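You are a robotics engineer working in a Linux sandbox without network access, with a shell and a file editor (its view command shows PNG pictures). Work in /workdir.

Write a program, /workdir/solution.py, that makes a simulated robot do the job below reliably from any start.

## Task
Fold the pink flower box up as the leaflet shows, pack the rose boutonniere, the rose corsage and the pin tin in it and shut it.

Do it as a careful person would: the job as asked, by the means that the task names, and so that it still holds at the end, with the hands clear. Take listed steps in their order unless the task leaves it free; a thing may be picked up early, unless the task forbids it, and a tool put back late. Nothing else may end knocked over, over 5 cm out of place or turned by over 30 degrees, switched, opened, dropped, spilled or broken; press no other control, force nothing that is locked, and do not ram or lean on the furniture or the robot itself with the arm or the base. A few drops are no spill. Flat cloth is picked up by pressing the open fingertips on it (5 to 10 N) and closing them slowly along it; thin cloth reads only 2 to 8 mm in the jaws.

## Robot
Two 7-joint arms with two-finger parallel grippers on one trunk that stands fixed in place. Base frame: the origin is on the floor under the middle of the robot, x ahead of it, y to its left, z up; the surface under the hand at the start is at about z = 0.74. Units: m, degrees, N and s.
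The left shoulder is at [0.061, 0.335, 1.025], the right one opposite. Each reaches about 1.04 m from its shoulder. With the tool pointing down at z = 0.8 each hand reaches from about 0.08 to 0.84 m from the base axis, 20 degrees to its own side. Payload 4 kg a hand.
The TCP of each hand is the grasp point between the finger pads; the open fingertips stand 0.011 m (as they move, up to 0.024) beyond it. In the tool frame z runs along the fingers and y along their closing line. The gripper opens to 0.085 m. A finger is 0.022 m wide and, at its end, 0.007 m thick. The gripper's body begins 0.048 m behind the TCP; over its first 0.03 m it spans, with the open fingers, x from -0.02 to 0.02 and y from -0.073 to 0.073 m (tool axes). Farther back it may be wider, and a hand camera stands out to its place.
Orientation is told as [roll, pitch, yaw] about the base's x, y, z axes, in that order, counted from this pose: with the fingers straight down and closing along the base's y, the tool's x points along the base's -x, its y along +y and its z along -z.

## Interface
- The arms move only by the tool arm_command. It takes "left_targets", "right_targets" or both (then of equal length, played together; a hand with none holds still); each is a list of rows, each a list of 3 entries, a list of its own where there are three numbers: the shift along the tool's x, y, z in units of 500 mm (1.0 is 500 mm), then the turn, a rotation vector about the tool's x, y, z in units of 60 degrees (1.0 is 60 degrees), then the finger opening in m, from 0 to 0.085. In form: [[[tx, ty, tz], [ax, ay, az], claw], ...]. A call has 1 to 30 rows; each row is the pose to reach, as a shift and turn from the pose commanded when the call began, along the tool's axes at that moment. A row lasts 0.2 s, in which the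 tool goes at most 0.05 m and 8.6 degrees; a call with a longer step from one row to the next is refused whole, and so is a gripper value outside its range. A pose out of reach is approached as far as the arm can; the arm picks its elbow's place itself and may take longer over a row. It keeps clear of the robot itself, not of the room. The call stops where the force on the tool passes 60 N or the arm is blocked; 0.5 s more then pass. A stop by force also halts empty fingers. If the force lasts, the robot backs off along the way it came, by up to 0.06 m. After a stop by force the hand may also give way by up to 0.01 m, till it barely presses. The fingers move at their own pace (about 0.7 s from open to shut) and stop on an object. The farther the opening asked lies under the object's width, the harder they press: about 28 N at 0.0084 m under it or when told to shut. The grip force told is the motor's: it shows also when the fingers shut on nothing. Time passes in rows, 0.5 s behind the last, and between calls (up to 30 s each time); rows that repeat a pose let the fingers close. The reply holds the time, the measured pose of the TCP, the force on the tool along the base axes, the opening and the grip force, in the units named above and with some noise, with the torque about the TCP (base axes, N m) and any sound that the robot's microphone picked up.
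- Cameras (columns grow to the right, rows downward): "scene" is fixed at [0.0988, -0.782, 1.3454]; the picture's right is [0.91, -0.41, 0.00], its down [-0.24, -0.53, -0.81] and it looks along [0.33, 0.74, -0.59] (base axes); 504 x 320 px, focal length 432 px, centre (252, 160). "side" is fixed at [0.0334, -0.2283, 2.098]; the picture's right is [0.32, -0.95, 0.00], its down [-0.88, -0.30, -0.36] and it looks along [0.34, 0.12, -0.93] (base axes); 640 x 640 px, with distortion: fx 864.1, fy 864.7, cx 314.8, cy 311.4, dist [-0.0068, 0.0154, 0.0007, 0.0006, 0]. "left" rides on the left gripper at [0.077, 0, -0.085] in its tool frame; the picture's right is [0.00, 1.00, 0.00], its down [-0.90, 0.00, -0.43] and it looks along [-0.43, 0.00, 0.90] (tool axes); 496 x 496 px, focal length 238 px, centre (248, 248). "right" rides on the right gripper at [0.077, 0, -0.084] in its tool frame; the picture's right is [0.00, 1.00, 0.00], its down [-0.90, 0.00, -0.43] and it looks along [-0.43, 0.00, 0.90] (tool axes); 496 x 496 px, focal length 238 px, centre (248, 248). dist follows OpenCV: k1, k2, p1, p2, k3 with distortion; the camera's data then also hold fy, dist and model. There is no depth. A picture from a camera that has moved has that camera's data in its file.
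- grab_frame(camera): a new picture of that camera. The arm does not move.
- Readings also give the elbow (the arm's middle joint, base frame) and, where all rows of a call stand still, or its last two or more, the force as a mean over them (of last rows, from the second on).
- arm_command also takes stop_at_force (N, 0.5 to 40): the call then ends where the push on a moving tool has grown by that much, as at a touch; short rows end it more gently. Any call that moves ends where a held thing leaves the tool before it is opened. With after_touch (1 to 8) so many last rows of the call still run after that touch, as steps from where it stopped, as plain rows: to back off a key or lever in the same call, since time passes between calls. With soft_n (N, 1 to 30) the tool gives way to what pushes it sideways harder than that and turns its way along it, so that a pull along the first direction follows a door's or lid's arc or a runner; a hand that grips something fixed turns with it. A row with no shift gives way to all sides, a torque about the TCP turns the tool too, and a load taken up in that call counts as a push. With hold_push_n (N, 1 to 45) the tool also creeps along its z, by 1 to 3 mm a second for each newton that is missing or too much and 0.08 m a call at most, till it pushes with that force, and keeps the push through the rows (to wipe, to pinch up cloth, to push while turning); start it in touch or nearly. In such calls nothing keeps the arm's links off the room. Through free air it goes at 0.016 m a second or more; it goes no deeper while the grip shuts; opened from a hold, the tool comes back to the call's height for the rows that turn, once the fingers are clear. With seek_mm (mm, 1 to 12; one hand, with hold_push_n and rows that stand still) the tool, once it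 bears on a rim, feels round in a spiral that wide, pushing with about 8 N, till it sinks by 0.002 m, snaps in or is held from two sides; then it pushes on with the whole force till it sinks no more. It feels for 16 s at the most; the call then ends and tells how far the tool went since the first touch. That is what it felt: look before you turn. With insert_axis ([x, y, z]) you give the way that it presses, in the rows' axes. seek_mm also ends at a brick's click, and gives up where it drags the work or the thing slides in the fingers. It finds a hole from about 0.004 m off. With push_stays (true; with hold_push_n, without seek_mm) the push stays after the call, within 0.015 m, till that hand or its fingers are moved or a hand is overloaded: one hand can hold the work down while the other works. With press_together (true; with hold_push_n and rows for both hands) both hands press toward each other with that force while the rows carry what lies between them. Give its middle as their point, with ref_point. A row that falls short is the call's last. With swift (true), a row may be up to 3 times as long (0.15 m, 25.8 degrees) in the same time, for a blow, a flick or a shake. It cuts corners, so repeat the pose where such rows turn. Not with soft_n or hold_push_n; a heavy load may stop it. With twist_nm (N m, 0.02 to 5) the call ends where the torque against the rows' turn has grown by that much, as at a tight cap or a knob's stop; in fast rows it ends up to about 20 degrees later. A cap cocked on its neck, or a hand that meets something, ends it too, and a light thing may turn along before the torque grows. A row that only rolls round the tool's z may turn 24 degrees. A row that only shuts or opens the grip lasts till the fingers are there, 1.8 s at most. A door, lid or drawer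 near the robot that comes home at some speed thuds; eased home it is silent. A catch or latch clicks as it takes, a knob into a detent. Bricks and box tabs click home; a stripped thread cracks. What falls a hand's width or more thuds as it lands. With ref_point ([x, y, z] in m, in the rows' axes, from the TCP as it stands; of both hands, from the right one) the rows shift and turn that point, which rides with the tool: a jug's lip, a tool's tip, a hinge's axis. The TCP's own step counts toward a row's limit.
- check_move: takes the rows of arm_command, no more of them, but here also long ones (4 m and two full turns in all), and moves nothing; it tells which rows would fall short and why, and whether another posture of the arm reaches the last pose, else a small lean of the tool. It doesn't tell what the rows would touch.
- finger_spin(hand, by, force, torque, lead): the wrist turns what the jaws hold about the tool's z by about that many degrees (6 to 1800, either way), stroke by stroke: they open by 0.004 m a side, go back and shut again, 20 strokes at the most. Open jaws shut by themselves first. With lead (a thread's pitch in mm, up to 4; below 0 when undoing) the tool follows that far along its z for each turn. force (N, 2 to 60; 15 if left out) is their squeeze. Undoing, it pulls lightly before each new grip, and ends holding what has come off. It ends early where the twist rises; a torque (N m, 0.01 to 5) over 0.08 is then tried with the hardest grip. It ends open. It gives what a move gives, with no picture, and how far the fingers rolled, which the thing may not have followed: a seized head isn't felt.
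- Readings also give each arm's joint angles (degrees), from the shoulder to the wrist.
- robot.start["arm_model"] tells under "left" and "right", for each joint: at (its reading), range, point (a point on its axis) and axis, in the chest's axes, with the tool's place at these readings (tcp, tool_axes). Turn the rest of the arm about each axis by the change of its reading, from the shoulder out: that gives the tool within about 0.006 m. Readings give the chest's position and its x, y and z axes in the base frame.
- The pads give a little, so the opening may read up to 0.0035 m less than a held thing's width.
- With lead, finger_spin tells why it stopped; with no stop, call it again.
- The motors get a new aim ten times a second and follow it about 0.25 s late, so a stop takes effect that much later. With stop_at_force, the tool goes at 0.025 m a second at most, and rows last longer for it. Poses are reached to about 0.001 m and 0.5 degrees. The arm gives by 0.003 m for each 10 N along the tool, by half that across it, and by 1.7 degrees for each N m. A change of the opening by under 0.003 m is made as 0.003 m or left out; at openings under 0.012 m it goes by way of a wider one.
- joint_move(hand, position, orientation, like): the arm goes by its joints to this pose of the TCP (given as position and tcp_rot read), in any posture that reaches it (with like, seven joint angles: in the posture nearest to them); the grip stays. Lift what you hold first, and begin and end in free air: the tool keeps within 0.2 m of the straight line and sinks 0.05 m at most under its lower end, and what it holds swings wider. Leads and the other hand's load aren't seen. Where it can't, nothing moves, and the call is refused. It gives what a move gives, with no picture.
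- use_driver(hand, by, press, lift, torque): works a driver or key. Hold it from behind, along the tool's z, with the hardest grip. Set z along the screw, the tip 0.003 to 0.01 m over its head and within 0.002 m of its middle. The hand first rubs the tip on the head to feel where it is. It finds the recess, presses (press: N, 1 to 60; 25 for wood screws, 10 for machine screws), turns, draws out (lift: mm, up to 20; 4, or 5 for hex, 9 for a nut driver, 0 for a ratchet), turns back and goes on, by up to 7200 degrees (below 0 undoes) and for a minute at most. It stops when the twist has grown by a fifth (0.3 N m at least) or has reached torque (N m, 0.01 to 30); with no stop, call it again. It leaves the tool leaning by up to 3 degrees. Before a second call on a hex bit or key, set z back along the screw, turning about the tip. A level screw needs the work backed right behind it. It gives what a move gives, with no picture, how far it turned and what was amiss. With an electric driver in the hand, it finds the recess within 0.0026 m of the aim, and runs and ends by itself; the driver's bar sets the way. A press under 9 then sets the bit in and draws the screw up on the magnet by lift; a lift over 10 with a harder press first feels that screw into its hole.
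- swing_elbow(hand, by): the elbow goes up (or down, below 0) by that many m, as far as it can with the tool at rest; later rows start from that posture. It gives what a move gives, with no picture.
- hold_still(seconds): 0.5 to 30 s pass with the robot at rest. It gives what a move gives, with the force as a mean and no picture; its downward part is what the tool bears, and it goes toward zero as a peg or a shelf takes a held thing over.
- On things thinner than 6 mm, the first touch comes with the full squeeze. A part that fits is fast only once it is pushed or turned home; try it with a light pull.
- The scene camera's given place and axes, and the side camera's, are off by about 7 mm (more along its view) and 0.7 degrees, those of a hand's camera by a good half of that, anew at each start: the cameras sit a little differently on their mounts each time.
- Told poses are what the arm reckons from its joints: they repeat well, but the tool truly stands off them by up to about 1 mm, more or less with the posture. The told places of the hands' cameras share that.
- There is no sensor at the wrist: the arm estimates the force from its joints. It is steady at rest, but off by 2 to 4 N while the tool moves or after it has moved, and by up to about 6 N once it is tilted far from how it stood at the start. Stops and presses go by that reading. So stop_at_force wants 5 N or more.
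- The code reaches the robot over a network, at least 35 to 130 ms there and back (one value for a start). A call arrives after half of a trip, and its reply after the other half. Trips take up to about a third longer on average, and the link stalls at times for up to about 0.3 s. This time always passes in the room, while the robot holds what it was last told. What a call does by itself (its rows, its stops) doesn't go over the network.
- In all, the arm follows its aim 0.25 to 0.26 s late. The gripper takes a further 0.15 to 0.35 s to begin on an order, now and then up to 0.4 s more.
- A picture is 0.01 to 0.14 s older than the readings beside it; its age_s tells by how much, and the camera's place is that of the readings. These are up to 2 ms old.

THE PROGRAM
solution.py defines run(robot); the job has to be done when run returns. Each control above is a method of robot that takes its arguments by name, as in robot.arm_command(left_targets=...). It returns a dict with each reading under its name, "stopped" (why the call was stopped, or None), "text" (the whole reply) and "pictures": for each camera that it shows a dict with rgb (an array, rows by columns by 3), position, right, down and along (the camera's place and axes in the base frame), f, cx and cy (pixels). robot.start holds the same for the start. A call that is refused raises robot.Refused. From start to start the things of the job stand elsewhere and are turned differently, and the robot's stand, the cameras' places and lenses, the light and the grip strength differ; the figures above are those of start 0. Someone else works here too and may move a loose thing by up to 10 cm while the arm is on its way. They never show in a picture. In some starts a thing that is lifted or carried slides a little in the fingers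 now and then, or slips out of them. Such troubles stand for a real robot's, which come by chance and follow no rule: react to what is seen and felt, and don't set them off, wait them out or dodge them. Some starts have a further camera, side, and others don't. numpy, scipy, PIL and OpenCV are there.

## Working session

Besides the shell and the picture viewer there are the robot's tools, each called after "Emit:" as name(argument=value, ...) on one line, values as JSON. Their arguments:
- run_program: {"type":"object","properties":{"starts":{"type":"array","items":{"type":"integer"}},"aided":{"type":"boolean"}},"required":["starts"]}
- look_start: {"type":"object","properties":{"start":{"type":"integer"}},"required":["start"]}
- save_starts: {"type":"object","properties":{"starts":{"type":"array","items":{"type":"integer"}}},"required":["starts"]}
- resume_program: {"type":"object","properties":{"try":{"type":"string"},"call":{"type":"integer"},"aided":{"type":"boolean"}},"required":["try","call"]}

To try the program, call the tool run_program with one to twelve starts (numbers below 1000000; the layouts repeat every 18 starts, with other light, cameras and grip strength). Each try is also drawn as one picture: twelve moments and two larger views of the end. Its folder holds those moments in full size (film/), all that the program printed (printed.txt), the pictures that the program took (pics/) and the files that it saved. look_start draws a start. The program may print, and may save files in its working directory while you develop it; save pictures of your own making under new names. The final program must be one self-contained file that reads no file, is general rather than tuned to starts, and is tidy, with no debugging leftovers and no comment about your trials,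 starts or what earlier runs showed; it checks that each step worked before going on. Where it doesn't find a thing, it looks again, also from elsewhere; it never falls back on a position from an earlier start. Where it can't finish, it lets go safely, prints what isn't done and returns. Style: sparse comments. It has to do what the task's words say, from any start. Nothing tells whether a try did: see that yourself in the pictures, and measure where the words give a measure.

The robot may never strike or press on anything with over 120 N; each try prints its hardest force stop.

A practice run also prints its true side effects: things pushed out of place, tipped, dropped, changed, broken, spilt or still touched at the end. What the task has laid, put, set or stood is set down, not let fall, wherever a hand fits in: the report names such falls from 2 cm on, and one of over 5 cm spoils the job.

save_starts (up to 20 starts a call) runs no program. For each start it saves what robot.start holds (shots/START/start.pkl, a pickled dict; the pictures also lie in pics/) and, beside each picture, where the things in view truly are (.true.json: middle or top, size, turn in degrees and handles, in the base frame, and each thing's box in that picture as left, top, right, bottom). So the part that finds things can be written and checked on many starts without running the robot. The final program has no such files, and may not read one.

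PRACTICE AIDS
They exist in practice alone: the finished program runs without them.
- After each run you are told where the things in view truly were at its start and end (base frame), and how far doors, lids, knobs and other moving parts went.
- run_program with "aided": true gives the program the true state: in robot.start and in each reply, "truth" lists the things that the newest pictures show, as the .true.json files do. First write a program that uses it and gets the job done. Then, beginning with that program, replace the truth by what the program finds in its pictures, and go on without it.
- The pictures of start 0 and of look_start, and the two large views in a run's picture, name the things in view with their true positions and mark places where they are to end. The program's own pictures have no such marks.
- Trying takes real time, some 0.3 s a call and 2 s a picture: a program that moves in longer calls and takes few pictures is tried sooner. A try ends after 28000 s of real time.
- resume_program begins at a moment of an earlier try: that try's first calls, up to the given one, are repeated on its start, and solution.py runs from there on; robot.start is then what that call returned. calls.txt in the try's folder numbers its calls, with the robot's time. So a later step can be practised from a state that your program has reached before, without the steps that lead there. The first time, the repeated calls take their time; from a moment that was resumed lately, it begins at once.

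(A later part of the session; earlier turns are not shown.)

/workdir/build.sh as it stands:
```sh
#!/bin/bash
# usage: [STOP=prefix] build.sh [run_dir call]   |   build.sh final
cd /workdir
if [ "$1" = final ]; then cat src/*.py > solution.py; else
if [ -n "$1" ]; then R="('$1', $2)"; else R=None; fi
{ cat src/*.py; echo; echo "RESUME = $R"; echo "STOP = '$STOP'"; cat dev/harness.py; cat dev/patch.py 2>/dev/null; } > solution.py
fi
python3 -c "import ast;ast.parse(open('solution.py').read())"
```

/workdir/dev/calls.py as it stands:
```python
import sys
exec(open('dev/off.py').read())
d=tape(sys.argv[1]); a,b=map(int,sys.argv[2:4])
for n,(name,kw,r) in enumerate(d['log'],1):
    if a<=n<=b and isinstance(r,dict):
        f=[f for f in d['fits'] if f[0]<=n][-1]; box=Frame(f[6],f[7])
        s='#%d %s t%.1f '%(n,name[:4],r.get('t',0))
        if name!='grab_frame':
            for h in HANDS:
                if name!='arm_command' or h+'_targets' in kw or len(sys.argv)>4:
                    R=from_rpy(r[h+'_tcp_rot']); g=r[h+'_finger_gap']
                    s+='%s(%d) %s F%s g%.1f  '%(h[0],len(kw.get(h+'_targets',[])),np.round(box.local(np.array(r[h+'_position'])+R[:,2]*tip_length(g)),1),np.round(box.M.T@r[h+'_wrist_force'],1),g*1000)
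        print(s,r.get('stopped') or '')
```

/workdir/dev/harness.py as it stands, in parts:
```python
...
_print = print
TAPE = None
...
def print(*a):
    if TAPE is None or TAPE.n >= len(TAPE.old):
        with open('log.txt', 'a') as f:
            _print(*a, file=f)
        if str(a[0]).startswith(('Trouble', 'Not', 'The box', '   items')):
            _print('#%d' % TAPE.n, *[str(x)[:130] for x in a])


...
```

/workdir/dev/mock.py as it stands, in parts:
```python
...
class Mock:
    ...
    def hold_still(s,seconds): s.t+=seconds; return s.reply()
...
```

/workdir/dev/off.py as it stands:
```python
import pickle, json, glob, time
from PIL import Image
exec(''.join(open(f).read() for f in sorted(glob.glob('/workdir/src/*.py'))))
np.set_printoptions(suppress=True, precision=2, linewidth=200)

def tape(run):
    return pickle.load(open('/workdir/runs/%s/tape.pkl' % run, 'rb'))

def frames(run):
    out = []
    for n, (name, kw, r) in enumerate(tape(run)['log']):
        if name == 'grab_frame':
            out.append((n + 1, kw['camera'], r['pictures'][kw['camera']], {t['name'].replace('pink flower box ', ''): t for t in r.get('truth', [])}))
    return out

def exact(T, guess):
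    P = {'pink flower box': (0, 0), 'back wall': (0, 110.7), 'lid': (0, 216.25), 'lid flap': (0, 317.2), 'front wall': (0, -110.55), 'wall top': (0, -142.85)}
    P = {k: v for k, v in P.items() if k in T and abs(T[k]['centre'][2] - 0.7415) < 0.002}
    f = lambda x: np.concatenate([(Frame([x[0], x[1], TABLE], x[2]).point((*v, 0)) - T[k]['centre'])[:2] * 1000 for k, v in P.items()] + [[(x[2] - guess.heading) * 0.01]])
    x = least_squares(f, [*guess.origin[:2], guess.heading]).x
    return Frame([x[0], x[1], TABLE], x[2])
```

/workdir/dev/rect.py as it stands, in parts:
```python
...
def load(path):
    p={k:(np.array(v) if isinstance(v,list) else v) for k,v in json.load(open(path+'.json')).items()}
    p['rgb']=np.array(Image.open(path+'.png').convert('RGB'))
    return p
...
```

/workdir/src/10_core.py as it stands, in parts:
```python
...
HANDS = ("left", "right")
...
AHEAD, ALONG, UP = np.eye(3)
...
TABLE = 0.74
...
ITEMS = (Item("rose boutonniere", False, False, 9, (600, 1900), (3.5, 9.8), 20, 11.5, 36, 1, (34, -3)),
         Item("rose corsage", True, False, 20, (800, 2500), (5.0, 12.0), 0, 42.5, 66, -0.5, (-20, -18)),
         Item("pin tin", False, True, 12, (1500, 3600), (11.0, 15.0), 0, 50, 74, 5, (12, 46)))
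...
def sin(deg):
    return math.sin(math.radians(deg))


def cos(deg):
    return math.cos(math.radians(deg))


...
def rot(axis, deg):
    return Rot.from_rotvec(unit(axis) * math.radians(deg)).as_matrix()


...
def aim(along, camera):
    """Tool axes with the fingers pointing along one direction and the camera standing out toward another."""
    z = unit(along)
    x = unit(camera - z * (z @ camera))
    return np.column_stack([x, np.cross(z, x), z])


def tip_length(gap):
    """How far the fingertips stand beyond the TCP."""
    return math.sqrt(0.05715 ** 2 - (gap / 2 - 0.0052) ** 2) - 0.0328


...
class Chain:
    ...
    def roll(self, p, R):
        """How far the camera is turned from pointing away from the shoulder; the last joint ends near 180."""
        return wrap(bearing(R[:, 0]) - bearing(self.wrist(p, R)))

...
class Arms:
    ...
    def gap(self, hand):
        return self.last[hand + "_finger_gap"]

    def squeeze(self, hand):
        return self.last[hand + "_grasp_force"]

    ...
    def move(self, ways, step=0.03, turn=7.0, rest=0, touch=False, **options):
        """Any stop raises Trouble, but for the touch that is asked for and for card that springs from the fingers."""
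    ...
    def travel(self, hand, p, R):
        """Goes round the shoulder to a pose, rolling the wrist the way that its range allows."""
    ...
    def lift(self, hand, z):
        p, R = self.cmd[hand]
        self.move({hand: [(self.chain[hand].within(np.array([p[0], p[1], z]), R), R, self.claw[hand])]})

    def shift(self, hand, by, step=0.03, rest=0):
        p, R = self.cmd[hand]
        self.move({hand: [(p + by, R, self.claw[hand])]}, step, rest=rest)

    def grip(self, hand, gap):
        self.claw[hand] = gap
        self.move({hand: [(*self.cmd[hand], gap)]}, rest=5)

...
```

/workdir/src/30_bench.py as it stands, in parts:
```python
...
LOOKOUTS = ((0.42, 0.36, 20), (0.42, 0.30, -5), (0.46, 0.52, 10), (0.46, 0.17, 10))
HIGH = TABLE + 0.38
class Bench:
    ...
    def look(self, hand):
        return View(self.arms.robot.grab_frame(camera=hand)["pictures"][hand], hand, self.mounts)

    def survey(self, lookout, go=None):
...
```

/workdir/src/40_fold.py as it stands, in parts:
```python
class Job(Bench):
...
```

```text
truly, parts that move: pink flower box left back ear turns from 90 (shut) to 0 (open) degrees: 0 at the start, 0 to 0 on the way, 0 at the end; pink flower box left lid wing turns from 90 (shut) to 0 (open) degrees: 0 at the start, 0 to 0 on the way, 0 at the end; pink flower box left side turns from 90 (shut) to 0 (open) degrees: -0 at the start, -0 to -0 on the way, 0 at the end; pink flower box inner wall turns from 90 (shut) to 0 (open) degrees: -0 at the start, -0 to -0 on the way, -0 at the end; pink flower box wall top turns from 90 (shut) to 0 (open) degrees: -0 at the start, -0 to -0 on the way, -0 at the end; pink flower box back wall turns from 90 (shut) to 0 (open) degrees: -0 at the start, -0 to -0 on the way, 0 at the end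; pink flower box lid turns from 90 (shut) to 0 (open) degrees: 0 at the start, 0 to 0 on the way, -0 at the end; pink flower box front wall turns from 90 (shut) to 0 (open) degrees: -0 at the start, -0 to -0 on the way, -0 at the end
#48    items bout [ 34. -20.  16.] t3 cors [-105.  388.   15.] t0 in [ 186. -332.   10.] t0
#76    items bout [ 35. -22.  16.] t3 cors [-20. -19.  18.] t0 in [ 187. -333.   10.] t0
#103    items bout [ 36. -21.  16.] t3 cors [-19. -18.  18.] t0 in [12. 43. 13.] t0
#103 The box is folded, packed and shut.

start 31: the program ran to its end; ended at 177 s after 108 calls; force stops 0; side effects: none; picture: runs/044_start31/film.png
truly, at the start (base frame, m): pink flower box middle [0.437, -0.072, 0.741], turned 8.0 degrees; rose boutonniere middle [0.556, -0.389, 0.753], turned -29.0 degrees; pink flower box inside top [0.436, -0.071, 0.743], turned 8.0 degrees; rose corsage middle [0.459, 0.351, 0.755], turned -93.0 degrees; pin tin middle [0.297, -0.38, 0.75], turned 111.0 degrees; pink flower box back wall middle [0.421, 0.037, 0.741], turned to -0.0 degrees (shut 90.0, open 0.0); pink flower box left back ear middle [0.307, 0.018, 0.741], turned to 0.0 degrees (shut 90.0, open 0.0); pink flower box lid middle [0.406, 0.142, 0.741], turned to 0.0 degrees (shut 90.0, open 0.0); pink flower box left lid wing middle [0.302, 0.131, 0.741], turned to 0.0 degrees (shut 90.0, open 0.0); pink flower box left side middle [0.322, -0.089, 0.741], turned to -0.0 degrees (shut 90.0, open 0.0); pink flower box right back ear middle [0.536, 0.05, 0.741], turned to 0.0 degrees (shut 90.0, open 0.0); pink flower box right lid wing middle [0.509, 0.16, 0.741], turned to 0.0 degrees (shut 90.0, open 0.0); pink flower box inner wall middle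 [0.461, -0.246, 0.741], turned to -0.0 degrees (shut 90.0, open 0.0); pink flower box right side middle [0.551, -0.056, 0.741], turned to -0.0 degrees (shut 90.0, open 0.0); pink flower box lid flap middle [0.392, 0.242, 0.741], turned to 0.0 degrees (shut 90.0, open 0.0); pink flower box wall top middle [0.457, -0.214, 0.741], turned to -0.0 degrees (shut 90.0, open 0.0)
truly, at the end (base frame, m): pink flower box middle [0.437, -0.072, 0.741], turned 8.0 degrees; rose boutonniere middle [0.476, -0.088, 0.756], turned -79.0 degrees; pink flower box inside top [0.436, -0.071, 0.743], turned 8.0 degrees; rose corsage middle [0.42, -0.093, 0.758], turned 101.0 degrees; pin tin middle [0.442, -0.028, 0.753], turned 41.0 degrees; pink flower box back wall middle [0.421, 0.037, 0.742], turned to 0.0 degrees (shut 90.0, open 0.0); pink flower box right side middle [0.551, -0.056, 0.741], turned to 0.0 degrees (shut 90.0, open 0.0); pink flower box right back ear middle [0.536, 0.05, 0.742], turned to 0.0 degrees (shut 90.0, open 0.0); pink flower box left side middle [0.322, -0.089, 0.742], turned to 0.0 degrees (shut 90.0, open 0.0); pink flower box left back ear middle [0.307, 0.018, 0.742], turned to 0.0 degrees (shut 90.0, open 0.0); pink flower box front wall middle [0.452, -0.182, 0.741], turned to -0.0 degrees (shut 90.0, open 0.0); pink flower box lid middle [0.406, 0.142, 0.742], turned to -0.0 degrees (shut 90.0, open 0.0); pink flower box right front ear middle [0.566, -0.163, 0.742], turned to -0.0 degrees (shut 90.0, open 0.0); pink flower box wall top middle [0.457, -0.214, 0.741], turned to -0.0 degrees (shut 90.0, open 0.0); pink flower box right lid wing middle [0.509, 0.16, 0.742], turned to 0.0 degrees (shut 90.0, open 0.0); pink flower box left front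 ear middle [0.337, -0.195, 0.742], turned to -0.0 degrees (shut 90.0, open 0.0)
truly, parts that move: pink flower box back wall turns from 90 (shut) to 0 (open) degrees: -0 at the start, -0 to -0 on the way, 0 at the end; pink flower box left back ear turns from 90 (shut) to 0 (open) degrees: 0 at the start, 0 to 0 on the way, 0 at the end; pink flower box lid turns from 90 (shut) to 0 (open) degrees: 0 at the start, 0 to 0 on the way, -0 at the end; pink flower box left lid wing turns from 90 (shut) to 0 (open) degrees: 0 at the start, 0 to 0 on the way, 0 at the end; pink flower box left side turns from 90 (shut) to 0 (open) degrees: -0 at the start, -0 to -0 on the way, 0 at the end; pink flower box right back ear turns from 90 (shut) to 0 (open) degrees: 0 at the start, 0 to 0 on the way, 0 at the end; pink flower box right lid wing turns from 90 (shut) to 0 (open) degrees: 0 at the start, 0 to 0 on the way, 0 at the end; pink flower box inner wall turns from 90 (shut) to 0 (open) degrees: -0 at the start, -0 to -0 on the way, -0 at the end
#48    items bout [ 34. -20.  16.] t3 cors [ 81. 416.  15.] t0 in [-180. -286.   10.] t0
#77    items bout [ 37. -21.  16.] t3 cors [-19. -18.  18.] t0 in [-180. -285.   10.] t0
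#108    items bout [ 37. -21.  16.] t3 cors [-19. -18.  18.] t0 in [12. 43. 13.] t0
#108 The box is folded, packed and shut.

start 35: the program ran to its end; ended at 129 s after 60 calls; force stops 0; side effects: none; picture: runs/044_start35/film.png
truly, at the start (base frame, m): pink flower box middle [0.61, 0.079, 0.741], turned -174.0 degrees; rose boutonniere middle [0.724, -0.297, 0.753], turned -3.0 degrees; pink flower box inside top [0.61, 0.077, 0.743], turned -174.0 degrees; rose corsage middle [0.718, 0.47, 0.755], turned -47.0 degrees; pin tin middle [0.8, -0.382, 0.75], turned 142.0 degrees; pink flower box right front ear middle [0.484, 0.174, 0.741], turned to -0.0 degrees (shut 90.0, open 0.0); pink flower box wall top middle [0.595, 0.221, 0.741], turned to -0.0 degrees (shut 90.0, open 0.0); pink flower box front wall middle [0.598, 0.189, 0.741], turned to -0.0 degrees (shut 90.0, open 0.0); pink flower box inner wall middle [0.592, 0.253, 0.741], turned to -0.0 degrees (shut 90.0, open 0.0); pink flower box right side middle [0.495, 0.067, 0.741], turned to -0.0 degrees (shut 90.0, open 0.0); pink flower box left front ear middle [0.714, 0.197, 0.741], turned to -0.0 degrees (shut 90.0, open 0.0); pink flower box right back ear middle [0.506, -0.04, 0.741], turned to 0.0 degrees (shut 90.0, open 0.0); pink flower box left side middle [0.725, 0.09, 0.741], turned to -0.0 degrees (shut 90.0, open 0.0); pink flower box back wall middle [0.621, -0.032, 0.741], turned to -0.0 degrees (shut 90.0, open 0.0); pink flower box left back ear middle [0.736, -0.017, 0.741], turned to 0.0 degrees (shut 90.0, open 0.0)
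truly, at the end (base frame, m): pink flower box middle [0.609, 0.079, 0.741], turned -174.0 degrees; rose boutonniere middle [0.635, 0.064, 0.756], turned 90.0 degrees; pink flower box inside top [0.609, 0.077, 0.743], turned -174.0 degrees; rose corsage middle [0.718, 0.47, 0.755], turned -47.0 degrees; pin tin middle [0.8, -0.382, 0.75], turned 142.0 degrees; pink flower box back wall middle [0.62, -0.031, 0.742], turned to 0.0 degrees (shut 90.0, open 0.0); pink flower box right side middle [0.494, 0.067, 0.742], turned to 0.0 degrees (shut 90.0, open 0.0); pink flower box right back ear middle [0.505, -0.04, 0.742], turned to 0.0 degrees (shut 90.0, open 0.0); pink flower box left side middle [0.724, 0.091, 0.742], turned to 0.0 degrees (shut 90.0, open 0.0); pink flower box left back ear middle [0.735, -0.016, 0.742], turned to 0.0 degrees (shut 90.0, open 0.0); pink flower box front wall middle [0.598, 0.189, 0.742], turned to 0.0 degrees (shut 90.0, open 0.0); pink flower box lid middle [0.631, -0.136, 0.742], turned to -0.0 degrees (shut 90.0, open 0.0); pink flower box right front ear middle [0.483, 0.174, 0.742], turned to -0.0 degrees (shut 90.0, open 0.0); pink flower box wall top middle [0.594, 0.221, 0.742], turned to -0.0 degrees (shut 90.0, open 0.0); pink flower box right lid wing middle [0.528, -0.151, 0.742], turned to 0.0 degrees (shut 90.0, open 0.0); pink flower box left front ear middle [0.713, 0.198, 0.742], turned to -0.0 degrees (shut 90.0, open 0.0)
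truly, parts that move: pink flower box right front ear turns from 90 (shut) to 0 (open) degrees: -0 at the start, -0 to -0 on the way, -0 at the end; pink flower box wall top turns from 90 (shut) to 0 (open) degrees: -0 at the start, -0 to -0 on the way, -0 at the end; pink flower box front wall turns from 90 (shut) to 0 (open) degrees: -0 at the start, -0 to -0 on the way, 0 at the end; pink flower box inner wall turns from 90 (shut) to 0 (open) degrees: -0 at the start, -0 to -0 on the way, -0 at the end; pink flower box right side turns from 90 (shut) to 0 (open) degrees: -0 at the start, -0 to -0 on the way, 0 at the end; pink flower box left front ear turns from 90 (shut) to 0 (open) degrees: -0 at the start, -0 to -0 on the way, -0 at the end; pink flower box right back ear turns from 90 (shut) to 0 (open) degrees: 0 at the start, 0 to 0 on the way, 0 at the end; pink flower box left side turns from 90 (shut) to 0 (open) degrees: -0 at the start, -0 to -0 on the way, 0 at the end
#39 Trouble in packing rose boutonniere: a place is out of reach
#46 Trouble in packing rose boutonniere: a place is out of reach
#51 Trouble in packing rose boutonniere: a place is out of reach
#56 Trouble in packing rose boutonniere: a place is out of reach
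#56    items bout [-212.  419.  376.] t22 cors [ 147. -379.   15.] t0 in [142. 477.  10.] t0
#60 Not done: packing rose boutonniere, packing rose corsage, packing pin tin
```

```bash
cd /workdir; for s in 19 21 24 26 27 28 31; do echo "== $s"; grep -v "fit\|items" runs/044_start$s/log.txt | cut -c1-110 | awk '/close/{printf "%s/%s/%s ",$2,$3,$4;next}/packing/{print "";next}/spot/{a=$0;next}{printf "[%s] ",$0}END{print ""}'; grep spot runs/044_start$s/log.txt | sed -n 4p; done; grep spot runs/044_start15/log.txt | sed -n 3,9p; python3 dev/calls.py 044_start19 57 76
```

```text
== 19
[#0 t=0 find] 
18.1/18.0/0.2 14.9/14.8/0.0 11.7/11.9/0.0 8.5/10.7/6.8 
49.1/49.3/0.0 45.9/46.1/0.1 42.7/43.2/0.0 [  #63 stopped in row 6 (left hand): the held thing left the tool; the commanded pose is now the measured one] 39.5/39.1/0.9 36.3/38.0/3.2 
56.6/56.3/0.0 53.4/53.6/0.0 50.2/50.5/0.1 47.0/49.6/17.0 [The box is folded, packed and shut.] 
  #57 spot left [0.671 0.511] 70 | T ([0.67, 0.513, 0.755], -107.0, 0)
== 21
[#0 t=0 find] 
18.1/17.9/0.0 14.9/14.8/0.1 11.7/12.1/0.0 8.5/10.9/7.2 
49.1/49.5/0.1 45.9/45.6/0.1 42.7/42.9/0.4 [  #71 stopped in row 6 (left hand): the held thing left the tool; the commanded pose is now the measured one] 39.5/40.2/0.4 [  #73 stopped in row 6 (left hand): the held thing left the tool; the commanded pose is now the measured one] [  #74 stopped in row 1 (left hand): the held thing left the tool; the commanded pose is now the measured one] 36.3/35.9/3.8 
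56.6/56.6/0.1 53.4/53.0/0.2 50.2/50.3/0.0 47.0/49.5/17.7 [The box is folded, packed and shut.] 
  #65 spot left [0.554 0.344] -46 | T ([0.554, 0.343, 0.755], -42.0, 0)
== 24
[#0 t=0 find] 
18.1/18.0/0.1 14.9/14.8/0.0 11.7/12.0/0.1 8.5/10.8/5.9 
49.1/49.2/0.1 45.9/46.4/0.0 42.7/42.4/0.6 [  #67 stopped in row 6 (left hand): the held thing left the tool; the commanded pose is now the measured one] 39.5/40.8/3.2 
56.6/56.8/0.1 53.4/54.0/0.0 50.2/50.0/0.1 47.0/49.2/17.8 [The box is folded, packed and shut.] 
  #61 spot left [0.657 0.312] -78 | T ([0.657, 0.313, 0.755], 104.0, 0)
== 26
[#0 t=0 find] 
18.1/18.0/0.0 14.9/14.7/0.0 11.7/12.0/0.1 8.5/10.8/5.7 
49.1/49.5/0.0 45.9/46.5/0.1 42.7/42.9/0.5 [  #67 stopped in row 6 (left hand): the held thing left the tool; the commanded pose is now the measured one] 39.5/40.8/1.8 36.3/39.6/8.0 
56.6/56.7/0.1 53.4/53.7/0.1 50.2/50.7/0.0 47.0/49.5/17.8 [The box is folded, packed and shut.] 
  #61 spot left [0.343 0.384] 99 | T ([0.342, 0.385, 0.755], -78.0, 0)
== 27
[#0 t=0 find] 
18.1/17.8/0.0 14.9/14.7/0.0 11.7/11.9/0.1 8.5/10.9/8.8 
49.1/49.7/0.1 45.9/45.5/0.1 42.7/42.7/0.7 [  #63 stopped in row 6 (left hand): the held thing left the tool; the commanded pose is now the measured one] 39.5/41.6/2.8 36.3/39.2/9.1 
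56.6/56.7/0.2 53.4/53.6/0.0 50.2/50.8/0.0 47.0/49.3/17.6 [The box is folded, packed and shut.] 
  #57 spot left [0.321 0.242] -44 | T ([0.322, 0.243, 0.755], 139.0, 0)
== 28
[#0 t=0 find] 
18.1/17.9/0.2 14.9/14.8/0.0 11.7/12.0/0.0 8.5/10.8/6.1 
49.1/49.7/0.1 45.9/46.4/0.1 42.7/42.4/0.2 39.5/40.8/2.5 36.3/39.6/6.4 
56.6/57.2/0.1 53.4/53.2/0.1 50.2/50.1/0.0 47.0/49.7/16.0 [The box is folded, packed and shut.] 
  #57 spot left [0.557 0.229] 76 | T ([0.557, 0.231, 0.755], 80.0, 0)
== 31
[#0 t=0 find] 
18.1/17.9/0.0 14.9/14.7/0.1 11.7/12.0/0.0 8.5/10.9/5.7 
49.1/48.8/0.1 45.9/45.6/0.2 42.7/42.9/0.3 [  #63 stopped in row 4 (left hand): the held thing left the tool; the commanded pose is now the measured one] 39.5/40.8/1.4 36.3/40.0/6.2 
56.6/56.8/0.1 53.4/53.6/0.1 50.2/50.9/0.0 47.0/49.6/18.5 [The box is folded, packed and shut.] 
  #57 spot left [0.459 0.35 ] 85 | T ([0.459, 0.351, 0.755], -93.0, 0)
  #53 spot left [0.782 0.218] -38 | T ([0.78, 0.219, 0.755], 145.0, 0)
  #68 spot left [0.781 0.218] 143 | T ([0.78, 0.219, 0.755], 145.0, 0)
  #83 spot left [0.781 0.218] 142 | T ([0.78, 0.219, 0.755], 145.0, 0)
  #98 spot left [0.781 0.217] 143 | T ([0.78, 0.219, 0.755], 145.0, 0)
#57 grab t0.0  
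#58 arm_ t106.6 l(3) [ -7.6 494.4  44.6] F[ 0.9 -0.5  0.4] g66.1   
#59 arm_ t108.9 l(3) [ -7.4 494.1   4.3] F[-0.8 -0.   1.5] g66.1   
#60 arm_ t111.3 l(6) [ -7.4 494.2   0.7] F[-0.8 -0.1  1.6] g49.3   
#61 arm_ t113.1 l(6) [ -7.4 494.2   0.1] F[-0.8 -0.   1.5] g46.1   
#62 arm_ t114.9 l(6) [ -7.4 494.2  -0.3] F[-0.8 -0.   1.6] g43.2   
#63 arm_ t116.8 l(6) [ -7.4 494.1  -0.6] F[-0.8  0.1  1.2] g44.7   stopped in row 6 (left hand): the held thing left the tool; the commanded pose is now the measured one
#64 arm_ t117.6 l(1) [ -7.1 494.   -0.8] F[-0.6 -0.5  1.8] g39.1  r(1) [ -28.9 -409.8  357.1] F[-1.  -0.7  0.5] g0.0   
#65 arm_ t119.8 l(6) [ -7.3 494.1  -0.6] F[-1.6 -0.   1.2] g38.0   
#66 arm_ t120.8 l(2) [ -7.4 494.7  40.4] F[ 0.3 -0.3 -0.8] g38.0   
#67 arm_ t122.6 l(6) [ -7.8 494.4 215.6] F[-0.1  0.3 -0.3] g38.0   
#68 arm_ t128.4 l(26) [-20.3 -18.9 214.3] F[-1.1  0.7  0.4] g38.0   
#69 arm_ t130.0 l(5) [-20.1 -17.7 109.6] F[-0.2  0.6  0.1] g38.0   
#70 grab t0.0  
#71 grab t0.0  
#72 arm_ t131.5 l(3) [-20.7 -18.   67.1] F[-0.2 -0.1  0.4] g38.0   
#73 arm_ t134.9 l(4) [-20.5 -18.    2.6] F[-0.9 -0.2  1.5] g38.0   
#74 arm_ t137.1 l(6) [-20.5 -17.9   5.1] F[-1.  -0.2  1.7] g52.5   
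#75 arm_ t138.4 l(4) [-20.5 -17.9 120. ] F[-0.  -0.6 -0.5] g52.5   
#76 grab t0.0  
```

```bash
cd /workdir; python3 - <<'E'
import pickle,glob
for f in sorted(glob.glob('runs/04[234]_start*/tape.pkl')):
    d=pickle.load(open(f,'rb'))['log']
    for n,(name,kw,r) in enumerate(d):
        if name=='arm_command' and isinstance(r,dict) and 'held' in (r['stopped'] or ''):
            h='left' if 'left hand' in r['stopped'] else 'right'
            print(f[5:17],n+1,r['stopped'][8:16],'dt %.1f'%(r['t']-d[n-1][2].get('t',0)),' | '.join('%.1f: %.1f F%.1f'%(k[h+'_targets'][-1][2]*1000,x[h+'_finger_gap']*1000,x[h+'_grasp_force']) for _,k,x in d[n-1:n+3] if h+'_targets' in k))
E
```

```text
042_start22/ 13 in row 6 dt 3.3 36.0: 36.0 F0.2 | 9.5: 10.0 F2.3 | 9.5: 10.0 F2.1
042_start58/ 13 in row 6 dt 2.4 36.0: 36.0 F0.1 | 9.5: 11.5 F0.4 | 9.5: 10.5 F0.6
043_start130 27 in row 6 dt 3.1 40.2: 40.6 F2.1 | 37.0: 37.1 F1.8 | 37.0: 37.1 F1.9 | 37.0: 37.1 F1.4
043_start40/ 27 in row 6 dt 1.8 43.2: 42.7 F0.1 | 40.0: 48.5 F1.3 | 40.0: 41.5 F4.8 | 40.0: 41.5 F3.3
043_start94/ 27 in row 6 dt 2.1 44.2: 44.3 F0.0 | 41.0: 41.8 F0.0 | 41.0: 41.8 F0.1 | 41.0: 41.8 F0.0
044_start19/ 63 in row 6 dt 1.9 42.7: 43.2 F0.0 | 39.5: 44.7 F1.9 | 39.5: 39.1 F0.9 | 36.3: 38.0 F3.2
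044_start21/ 71 in row 6 dt 2.6 42.7: 42.9 F0.4 | 39.5: 40.2 F0.1 | 39.5: 40.2 F0.4 | 36.3: 34.7 F28.0
044_start21/ 73 in row 6 dt 2.7 39.5: 40.2 F0.4 | 36.3: 34.7 F28.0 | 36.3: 35.9 F3.9 | 36.3: 35.9 F3.8
044_start21/ 74 in row 1 dt 1.7 36.3: 34.7 F28.0 | 36.3: 35.9 F3.9 | 36.3: 35.9 F3.8 | 36.3: 35.5 F4.0
044_start24/ 67 in row 6 dt 2.3 42.7: 42.4 F0.6 | 39.5: 40.4 F3.2 | 39.5: 40.8 F3.2 | 39.5: 40.8 F2.2
044_start26/ 67 in row 6 dt 2.5 42.7: 42.9 F0.5 | 39.5: 41.1 F1.7 | 39.5: 40.8 F1.8 | 36.3: 39.6 F8.0
044_start27/ 63 in row 6 dt 1.9 42.7: 42.7 F0.7 | 39.5: 46.9 F4.9 | 39.5: 41.6 F2.8 | 36.3: 39.2 F9.1
044_start31/ 63 in row 4 dt 1.2 42.7: 42.9 F0.3 | 39.5: 40.8 F1.5 | 39.5: 40.8 F1.4 | 36.3: 40.0 F6.2
```

```bash
cd /workdir; cat > dev/patch.py <<'E'


def exp(job):
    A = job.arms
    k = int(os.getcwd().split('start')[-1]) // 18
    for hand in HANDS:
        A.lift(hand, HIGH)
    job.survey(LOOKOUTS[1], A.swing)
    item = ITEMS[1]
    hand = 'left'
    trials = [[(z, seq) for z in (-0.5, 1, 2.5) for seq in ((49, 45.9, 42.7, 39.5), (49, 44.5, 41.2), (49, 45, 38))],
              [(12, (46, 42, 38.8, 35.6, 32.4, 29.2)), (9, (46, 43, 39.8, 36.6, 33.4, 30.2)), (16, (46, 41, 37.8, 34.6, 31.4, 28.2))]][k % 2]
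    for z, seq in trials:
        t = TAPE.T[item.name]
        axis = np.array([cos(t['yaw']), sin(t['yaw']), 0])
        spot = np.array([*t['centre'][:2], TABLE])
        R = min((aim(-UP, axis * e) for e in (1, -1)), key=lambda R: abs(A.chain[hand].roll(spot, R)))
        p = spot + UP * (z / 1000 + tip_length(item.width / 1000))
        A.grip(hand, item.approach / 1000)
        A.travel(hand, p + 0.06 * UP, R)
        A.move({hand: [(p, R, A.claw[hand])]}, step=0.015, rest=1)
        g = []
        for c in seq:
            A.claw[hand] = c / 1000
            t0 = A.last['t']
            A.move({hand: [(p, R, c / 1000)]})
            g.append('| %.1f(%.1fs) %.1f/%.1f' % (c, A.last['t'] - t0, A.gap(hand) * 1000, A.squeeze(hand)))
            if c == seq[-1] or A.squeeze(hand) > 4:
                break
        for _ in range(4):
            A.last = TAPE.hold_still(seconds=0.5)
            g.append('%.1f/%.1f' % (A.gap(hand) * 1000, A.squeeze(hand)))
        A.shift(hand, 0.015 * UP, rest=1)
        job.look(hand)
        _print(z, *g[1:], 'up %.1f/%.1f' % (A.gap(hand) * 1000, A.squeeze(hand)), TAPE.T[item.name]['centre'][2], TAPE.T[item.name]['tilt'])
        if TAPE.T[item.name]['centre'][2] > 0.76:
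            A.shift(hand, -0.015 * UP, step=0.008, rest=1)
        A.grip(hand, 0.066)
        A.shift(hand, 0.05 * UP)
        job.look(hand)


Job.steps = lambda self: [('exp', lambda: exp(self))]
E
./build.sh
```

```text
(no output)
```

Emit:
run_program(starts=[76,94], aided=true)

```text
start 76: the program ran to its end; ended at 187 s after 150 calls; force stops 0; side effects: corsage broken; picture: runs/045_start76/film.png
truly, at the start (base frame, m): pink flower box middle [0.4, -0.045, 0.741], turned -1.0 degrees; rose boutonniere middle [0.478, -0.348, 0.753], turned 6.0 degrees; pink flower box inside top [0.4, -0.044, 0.743], turned -1.0 degrees; rose corsage middle [0.573, 0.391, 0.755], turned 154.0 degrees; pin tin middle [0.27, -0.434, 0.75], turned -97.0 degrees; flower box leaflet middle [0.719, 0.076, 0.873], turned -93.0 degrees; pink flower box right back ear middle [0.518, 0.059, 0.741], turned to 0.0 degrees (shut 90.0, open 0.0); pink flower box right lid wing middle [0.51, 0.172, 0.741], turned to 0.0 degrees (shut 90.0, open 0.0); pink flower box right side middle [0.516, -0.048, 0.741], turned to -0.0 degrees (shut 90.0, open 0.0); pink flower box back wall middle [0.403, 0.065, 0.741], turned to -0.0 degrees (shut 90.0, open 0.0); pink flower box lid middle [0.406, 0.171, 0.741], turned to 0.0 degrees (shut 90.0, open 0.0); pink flower box inner wall middle [0.396, -0.22, 0.741], turned to -0.0 degrees (shut 90.0, open 0.0); pink flower box wall top middle [0.397, -0.188, 0.741], turned to -0.0 degrees (shut 90.0, open 0.0); pink flower box right front ear middle [0.513, -0.156, 0.741], turned to -0.0 degrees (shut 90.0, open 0.0); pink flower box lid flap middle [0.408, 0.272, 0.741], turned to 0.0 degrees (shut 90.0, open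 0.0); pink flower box left back ear middle [0.288, 0.065, 0.741], turned to 0.0 degrees (shut 90.0, open 0.0)
truly, at the end (base frame, m): pink flower box middle [0.4, -0.045, 0.741], turned -1.0 degrees; rose boutonniere middle [0.478, -0.348, 0.753], turned 6.0 degrees; pink flower box inside top [0.4, -0.044, 0.743], turned -1.0 degrees; rose corsage middle [0.571, 0.386, 0.755], turned 153.0 degrees; pin tin middle [0.27, -0.434, 0.75], turned -97.0 degrees; pink flower box lid flap middle [0.408, 0.272, 0.741], turned to 0.0 degrees (shut 90.0, open 0.0); pink flower box right lid wing middle [0.51, 0.172, 0.741], turned to 0.0 degrees (shut 90.0, open 0.0); pink flower box lid middle [0.406, 0.171, 0.741], turned to 0.0 degrees (shut 90.0, open 0.0); pink flower box right back ear middle [0.518, 0.059, 0.741], turned to 0.0 degrees (shut 90.0, open 0.0); flower box leaflet middle [0.719, 0.076, 0.873], turned -93.0 degrees; pink flower box left lid wing middle [0.301, 0.177, 0.741], turned to 0.0 degrees (shut 90.0, open 0.0); pink flower box back wall middle [0.403, 0.065, 0.741], turned to -0.0 degrees (shut 90.0, open 0.0); pink flower box inner wall middle [0.396, -0.22, 0.741], turned to -0.0 degrees (shut 90.0, open 0.0); pink flower box wall top middle [0.397, -0.188, 0.741], turned to -0.0 degrees (shut 90.0, open 0.0); pink flower box front wall middle [0.397, -0.156, 0.741], turned to -0.0 degrees (shut 90.0, open 0.0); pink flower box right front ear middle [0.513, -0.156, 0.741], turned to -0.0 degrees (shut 90.0, open 0.0)
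truly, parts that move: pink flower box right back ear turns from 90 (shut) to 0 (open) degrees: 0 at the start, 0 to 0 on the way, 0 at the end; pink flower box right lid wing turns from 90 (shut) to 0 (open) degrees: 0 at the start, 0 to 0 on the way, 0 at the end; pink flower box right side turns from 90 (shut) to 0 (open) degrees: -0 at the start, -0 to -0 on the way, -0 at the end; pink flower box back wall turns from 90 (shut) to 0 (open) degrees: -0 at the start, -0 to -0 on the way, -0 at the end; pink flower box lid turns from 90 (shut) to 0 (open) degrees: 0 at the start, 0 to 0 on the way, 0 at the end; pink flower box inner wall turns from 90 (shut) to 0 (open) degrees: -0 at the start, -0 to -0 on the way, -0 at the end; pink flower box wall top turns from 90 (shut) to 0 (open) degrees: -0 at the start, -0 to -0 on the way, -0 at the end; pink flower box right front ear turns from 90 (shut) to 0 (open) degrees: -0 at the start, -0 to -0 on the way, -0 at the end
-0.5 | 45.9(1.3s) 45.9/0.1 | 42.7(1.3s) 42.9/0.0 | 39.5(1.6s) 38.9/4.3 38.0/3.4 38.0/3.8 38.0/3.6 38.0/3.9 up 38.0/3.5 0.768 0
-0.5 | 44.5(0.9s) 44.6/0.0 | 41.2(1.3s) 41.6/0.1 41.6/0.4 41.6/0.4 41.6/0.5 41.6/0.0 up 41.6/0.0 0.755 0
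-0.5 | 45.0(1.0s) 45.5/0.1 | 38.0(1.0s) 38.9/0.5 38.9/0.8 38.9/1.0 38.9/0.6 38.9/0.6 up 38.9/0.0 0.768 0
1 | 45.9(1.3s) 45.5/0.0 | 42.7(1.3s) 42.9/0.0 | 39.5(1.3s) 39.6/0.0 39.6/0.1 39.6/0.1 39.6/0.0 39.6/0.0 up 39.6/0.0 0.755 0
1 | 44.5(1.2s) 44.9/0.0 | 41.2(1.3s) 41.6/0.1 41.6/0.1 41.6/0.0 41.6/0.1 41.6/0.1 up 41.6/0.1 0.755 0
1 | 45.0(1.3s) 44.9/0.1 | 38.0(1.2s) 38.3/0.8 38.3/1.9 38.3/1.4 38.3/1.2 38.3/1.8 up 38.3/1.1 0.77 0
2.5 | 45.9(1.3s) 46.5/0.1 | 42.7(1.3s) 43.2/0.0 | 39.5(1.3s) 39.3/0.1 39.3/0.0 39.3/0.1 39.3/0.1 39.3/0.0 up 39.3/0.0 0.755 0
2.5 | 44.5(1.2s) 44.6/0.1 | 41.2(1.3s) 41.3/0.0 41.3/0.1 41.3/0.0 41.3/0.1 41.3/0.1 up 41.3/0.1 0.755 0
2.5 | 45.0(1.2s) 45.2/0.1 | 38.0(1.0s) 38.9/1.2 38.9/0.6 38.9/1.0 38.9/0.9 38.9/1.2 up 38.9/1.4 0.77 0
#150 The box is folded, packed and shut.

start 94: the program ran to its end; ended at 89 s after 62 calls; force stops 0; side effects: none; picture: runs/045_start94/film.png
truly, at the start (base frame, m): pink flower box middle [0.4, -0.045, 0.741], turned -1.0 degrees; rose boutonniere middle [0.478, -0.348, 0.753], turned 6.0 degrees; pink flower box inside top [0.4, -0.044, 0.743], turned -1.0 degrees; rose corsage middle [0.573, 0.391, 0.755], turned 154.0 degrees; pin tin middle [0.27, -0.434, 0.75], turned -97.0 degrees; pink flower box inner wall middle [0.396, -0.22, 0.741], turned to -0.0 degrees (shut 90.0, open 0.0); pink flower box back wall middle [0.403, 0.065, 0.741], turned to -0.0 degrees (shut 90.0, open 0.0); pink flower box right back ear middle [0.518, 0.059, 0.741], turned to 0.0 degrees (shut 90.0, open 0.0); pink flower box right front ear middle [0.513, -0.156, 0.741], turned to -0.0 degrees (shut 90.0, open 0.0); pink flower box wall top middle [0.397, -0.188, 0.741], turned to -0.0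 degrees (shut 90.0, open 0.0); pink flower box lid middle [0.406, 0.171, 0.741], turned to 0.0 degrees (shut 90.0, open 0.0); pink flower box right lid wing middle [0.51, 0.172, 0.741], turned to 0.0 degrees (shut 90.0, open 0.0); pink flower box right side middle [0.516, -0.048, 0.741], turned to -0.0 degrees (shut 90.0, open 0.0); pink flower box front wall middle [0.397, -0.156, 0.741], turned to -0.0 degrees (shut 90.0, open 0.0); flower box leaflet middle [0.719, 0.076, 0.873], turned -93.0 degrees; pink flower box left back ear middle [0.288, 0.065, 0.741], turned to 0.0 degrees (shut 90.0, open 0.0)
truly, at the end (base frame, m): pink flower box middle [0.4, -0.045, 0.741], turned -1.0 degrees; rose boutonniere middle [0.478, -0.348, 0.753], turned 6.0 degrees; pink flower box inside top [0.4, -0.044, 0.743], turned -1.0 degrees; rose corsage middle [0.573, 0.391, 0.755], turned 154.0 degrees; pin tin middle [0.27, -0.434, 0.75], turned -97.0 degrees; pink flower box lid flap middle [0.408, 0.272, 0.741], turned to 0.0 degrees (shut 90.0, open 0.0); pink flower box right lid wing middle [0.51, 0.172, 0.741], turned to 0.0 degrees (shut 90.0, open 0.0); pink flower box lid middle [0.406, 0.171, 0.741], turned to 0.0 degrees (shut 90.0, open 0.0); flower box leaflet middle [0.719, 0.076, 0.873], turned -93.0 degrees; pink flower box right back ear middle [0.518, 0.059, 0.741], turned to 0.0 degrees (shut 90.0, open 0.0); pink flower box left lid wing middle [0.301, 0.177, 0.741], turned to 0.0 degrees (shut 90.0, open 0.0); pink flower box back wall middle [0.403, 0.065, 0.741], turned to -0.0 degrees (shut 90.0, open 0.0); pink flower box inner wall middle [0.396, -0.22, 0.741], turned to -0.0 degrees (shut 90.0, open 0.0); pink flower box wall top middle [0.397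, -0.188, 0.741], turned to -0.0 degrees (shut 90.0, open 0.0); pink flower box front wall middle [0.397, -0.156, 0.741], turned to -0.0 degrees (shut 90.0, open 0.0); pink flower box right front ear middle [0.513, -0.156, 0.741], turned to -0.0 degrees (shut 90.0, open 0.0)
truly, parts that move: pink flower box inner wall turns from 90 (shut) to 0 (open) degrees: -0 at the start, -0 to -0 on the way, -0 at the end; pink flower box back wall turns from 90 (shut) to 0 (open) degrees: -0 at the start, -0 to -0 on the way, -0 at the end; pink flower box right back ear turns from 90 (shut) to 0 (open) degrees: 0 at the start, 0 to 0 on the way, 0 at the end; pink flower box right front ear turns from 90 (shut) to 0 (open) degrees: -0 at the start, -0 to -0 on the way, -0 at the end; pink flower box wall top turns from 90 (shut) to 0 (open) degrees: -0 at the start, -0 to -0 on the way, -0 at the end; pink flower box lid turns from 90 (shut) to 0 (open) degrees: 0 at the start, 0 to 0 on the way, 0 at the end; pink flower box right lid wing turns from 90 (shut) to 0 (open) degrees: 0 at the start, 0 to 0 on the way, 0 at the end; pink flower box right side turns from 90 (shut) to 0 (open) degrees: -0 at the start, -0 to -0 on the way, -0 at the end
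12 | 42.0(1.2s) 42.5/0.0 | 38.8(1.2s) 38.5/0.1 | 35.6(1.3s) 35.6/0.0 | 32.4(1.3s) 32.4/0.1 | 29.2(1.3s) 29.2/0.1 29.2/0.1 29.2/0.0 29.2/0.0 29.2/0.0 up 29.2/0.0 0.755 0
9 | 43.0(1.3s) 43.2/0.0 | 39.8(1.3s) 40.3/0.2 | 36.6(1.3s) 36.4/0.1 | 33.4(1.3s) 33.1/0.0 | 30.2(1.3s) 30.2/0.1 30.2/0.0 30.2/0.1 30.2/0.1 30.2/0.1 up 30.2/0.1 0.755 0
16 | 41.0(0.9s) 41.0/0.2 | 37.8(1.3s) 38.5/0.1 | 34.6(1.3s) 34.6/0.0 | 31.4(1.4s) 31.3/0.0 | 28.2(1.2s) 28.4/0.0 28.4/0.1 28.4/0.0 28.4/0.0 28.4/0.0 up 28.4/0.1 0.755 0
#62 The box is folded, packed and shut.
```

```bash
cd /workdir; cat > dev/patch.py <<'E'


def exp(job):
    A = job.arms
    k = int(os.getcwd().split('start')[-1]) // 18
    for hand in HANDS:
        A.lift(hand, HIGH)
    job.survey(LOOKOUTS[1], A.swing)
    item = ITEMS[1]
    hand = 'left'
    off, turn, z, seq = {5: (16, 0, 8, np.arange(38.4, 15, -3.2)), 6: (0, 90, 8, np.arange(70, 40, -3.2)), 7: (9, 0, 1, (49, 45.8, 42.6, 39.4)),
                         4: (0, 0, 1, (48, 39.4)), 2: (9, 0, 1, (48, 39.4)), 3: (0, 0, 2.5, (48, 38.5))}[k]
    _print(off, turn, z, A.squeeze(hand))
    for rep in range(5):
        t = TAPE.T[item.name]
        axis = np.array([cos(t['yaw']), sin(t['yaw']), 0])
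        spot = np.array([*t['centre'][:2], TABLE]) + axis * off / 1000 * (-1) ** rep
        R = min((aim(-UP, rot(UP, turn) @ axis * e) for e in (1, -1)), key=lambda R: abs(A.chain[hand].roll(spot, R)))
        p = spot + UP * (z / 1000 + tip_length(item.width / 1000))
        A.grip(hand, 0.084 if turn else 0.066)
        A.travel(hand, p + 0.06 * UP, R)
        A.move({hand: [(p, R, A.claw[hand])]}, step=0.015, rest=1)
        g = []
        for c in seq:
            A.claw[hand] = c / 1000
            A.move({hand: [(p, R, c / 1000)]})
            g.append('| %.1f %.1f/%.1f' % (c, A.gap(hand) * 1000, A.squeeze(hand)))
            if A.squeeze(hand) > 3:
                break
        A.last = TAPE.hold_still(seconds=1)
        g.append('%.1f/%.1f' % (A.gap(hand) * 1000, A.squeeze(hand)))
        A.shift(hand, 0.015 * UP, rest=1)
        job.look(hand)
        _print(*g[-3:], 'up %.1f/%.1f' % (A.gap(hand) * 1000, A.squeeze(hand)), TAPE.T[item.name]['centre'][2], TAPE.T[item.name]['tilt'])
        if TAPE.T[item.name]['centre'][2] > 0.76:
            A.shift(hand, -0.015 * UP, step=0.008, rest=1)
        A.grip(hand, 0.084 if turn else 0.066)
        A.shift(hand, 0.05 * UP)
        job.look(hand)


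Job.steps = lambda self: [('exp', lambda: exp(self))]
E
./build.sh
```

```text
(no output)
```

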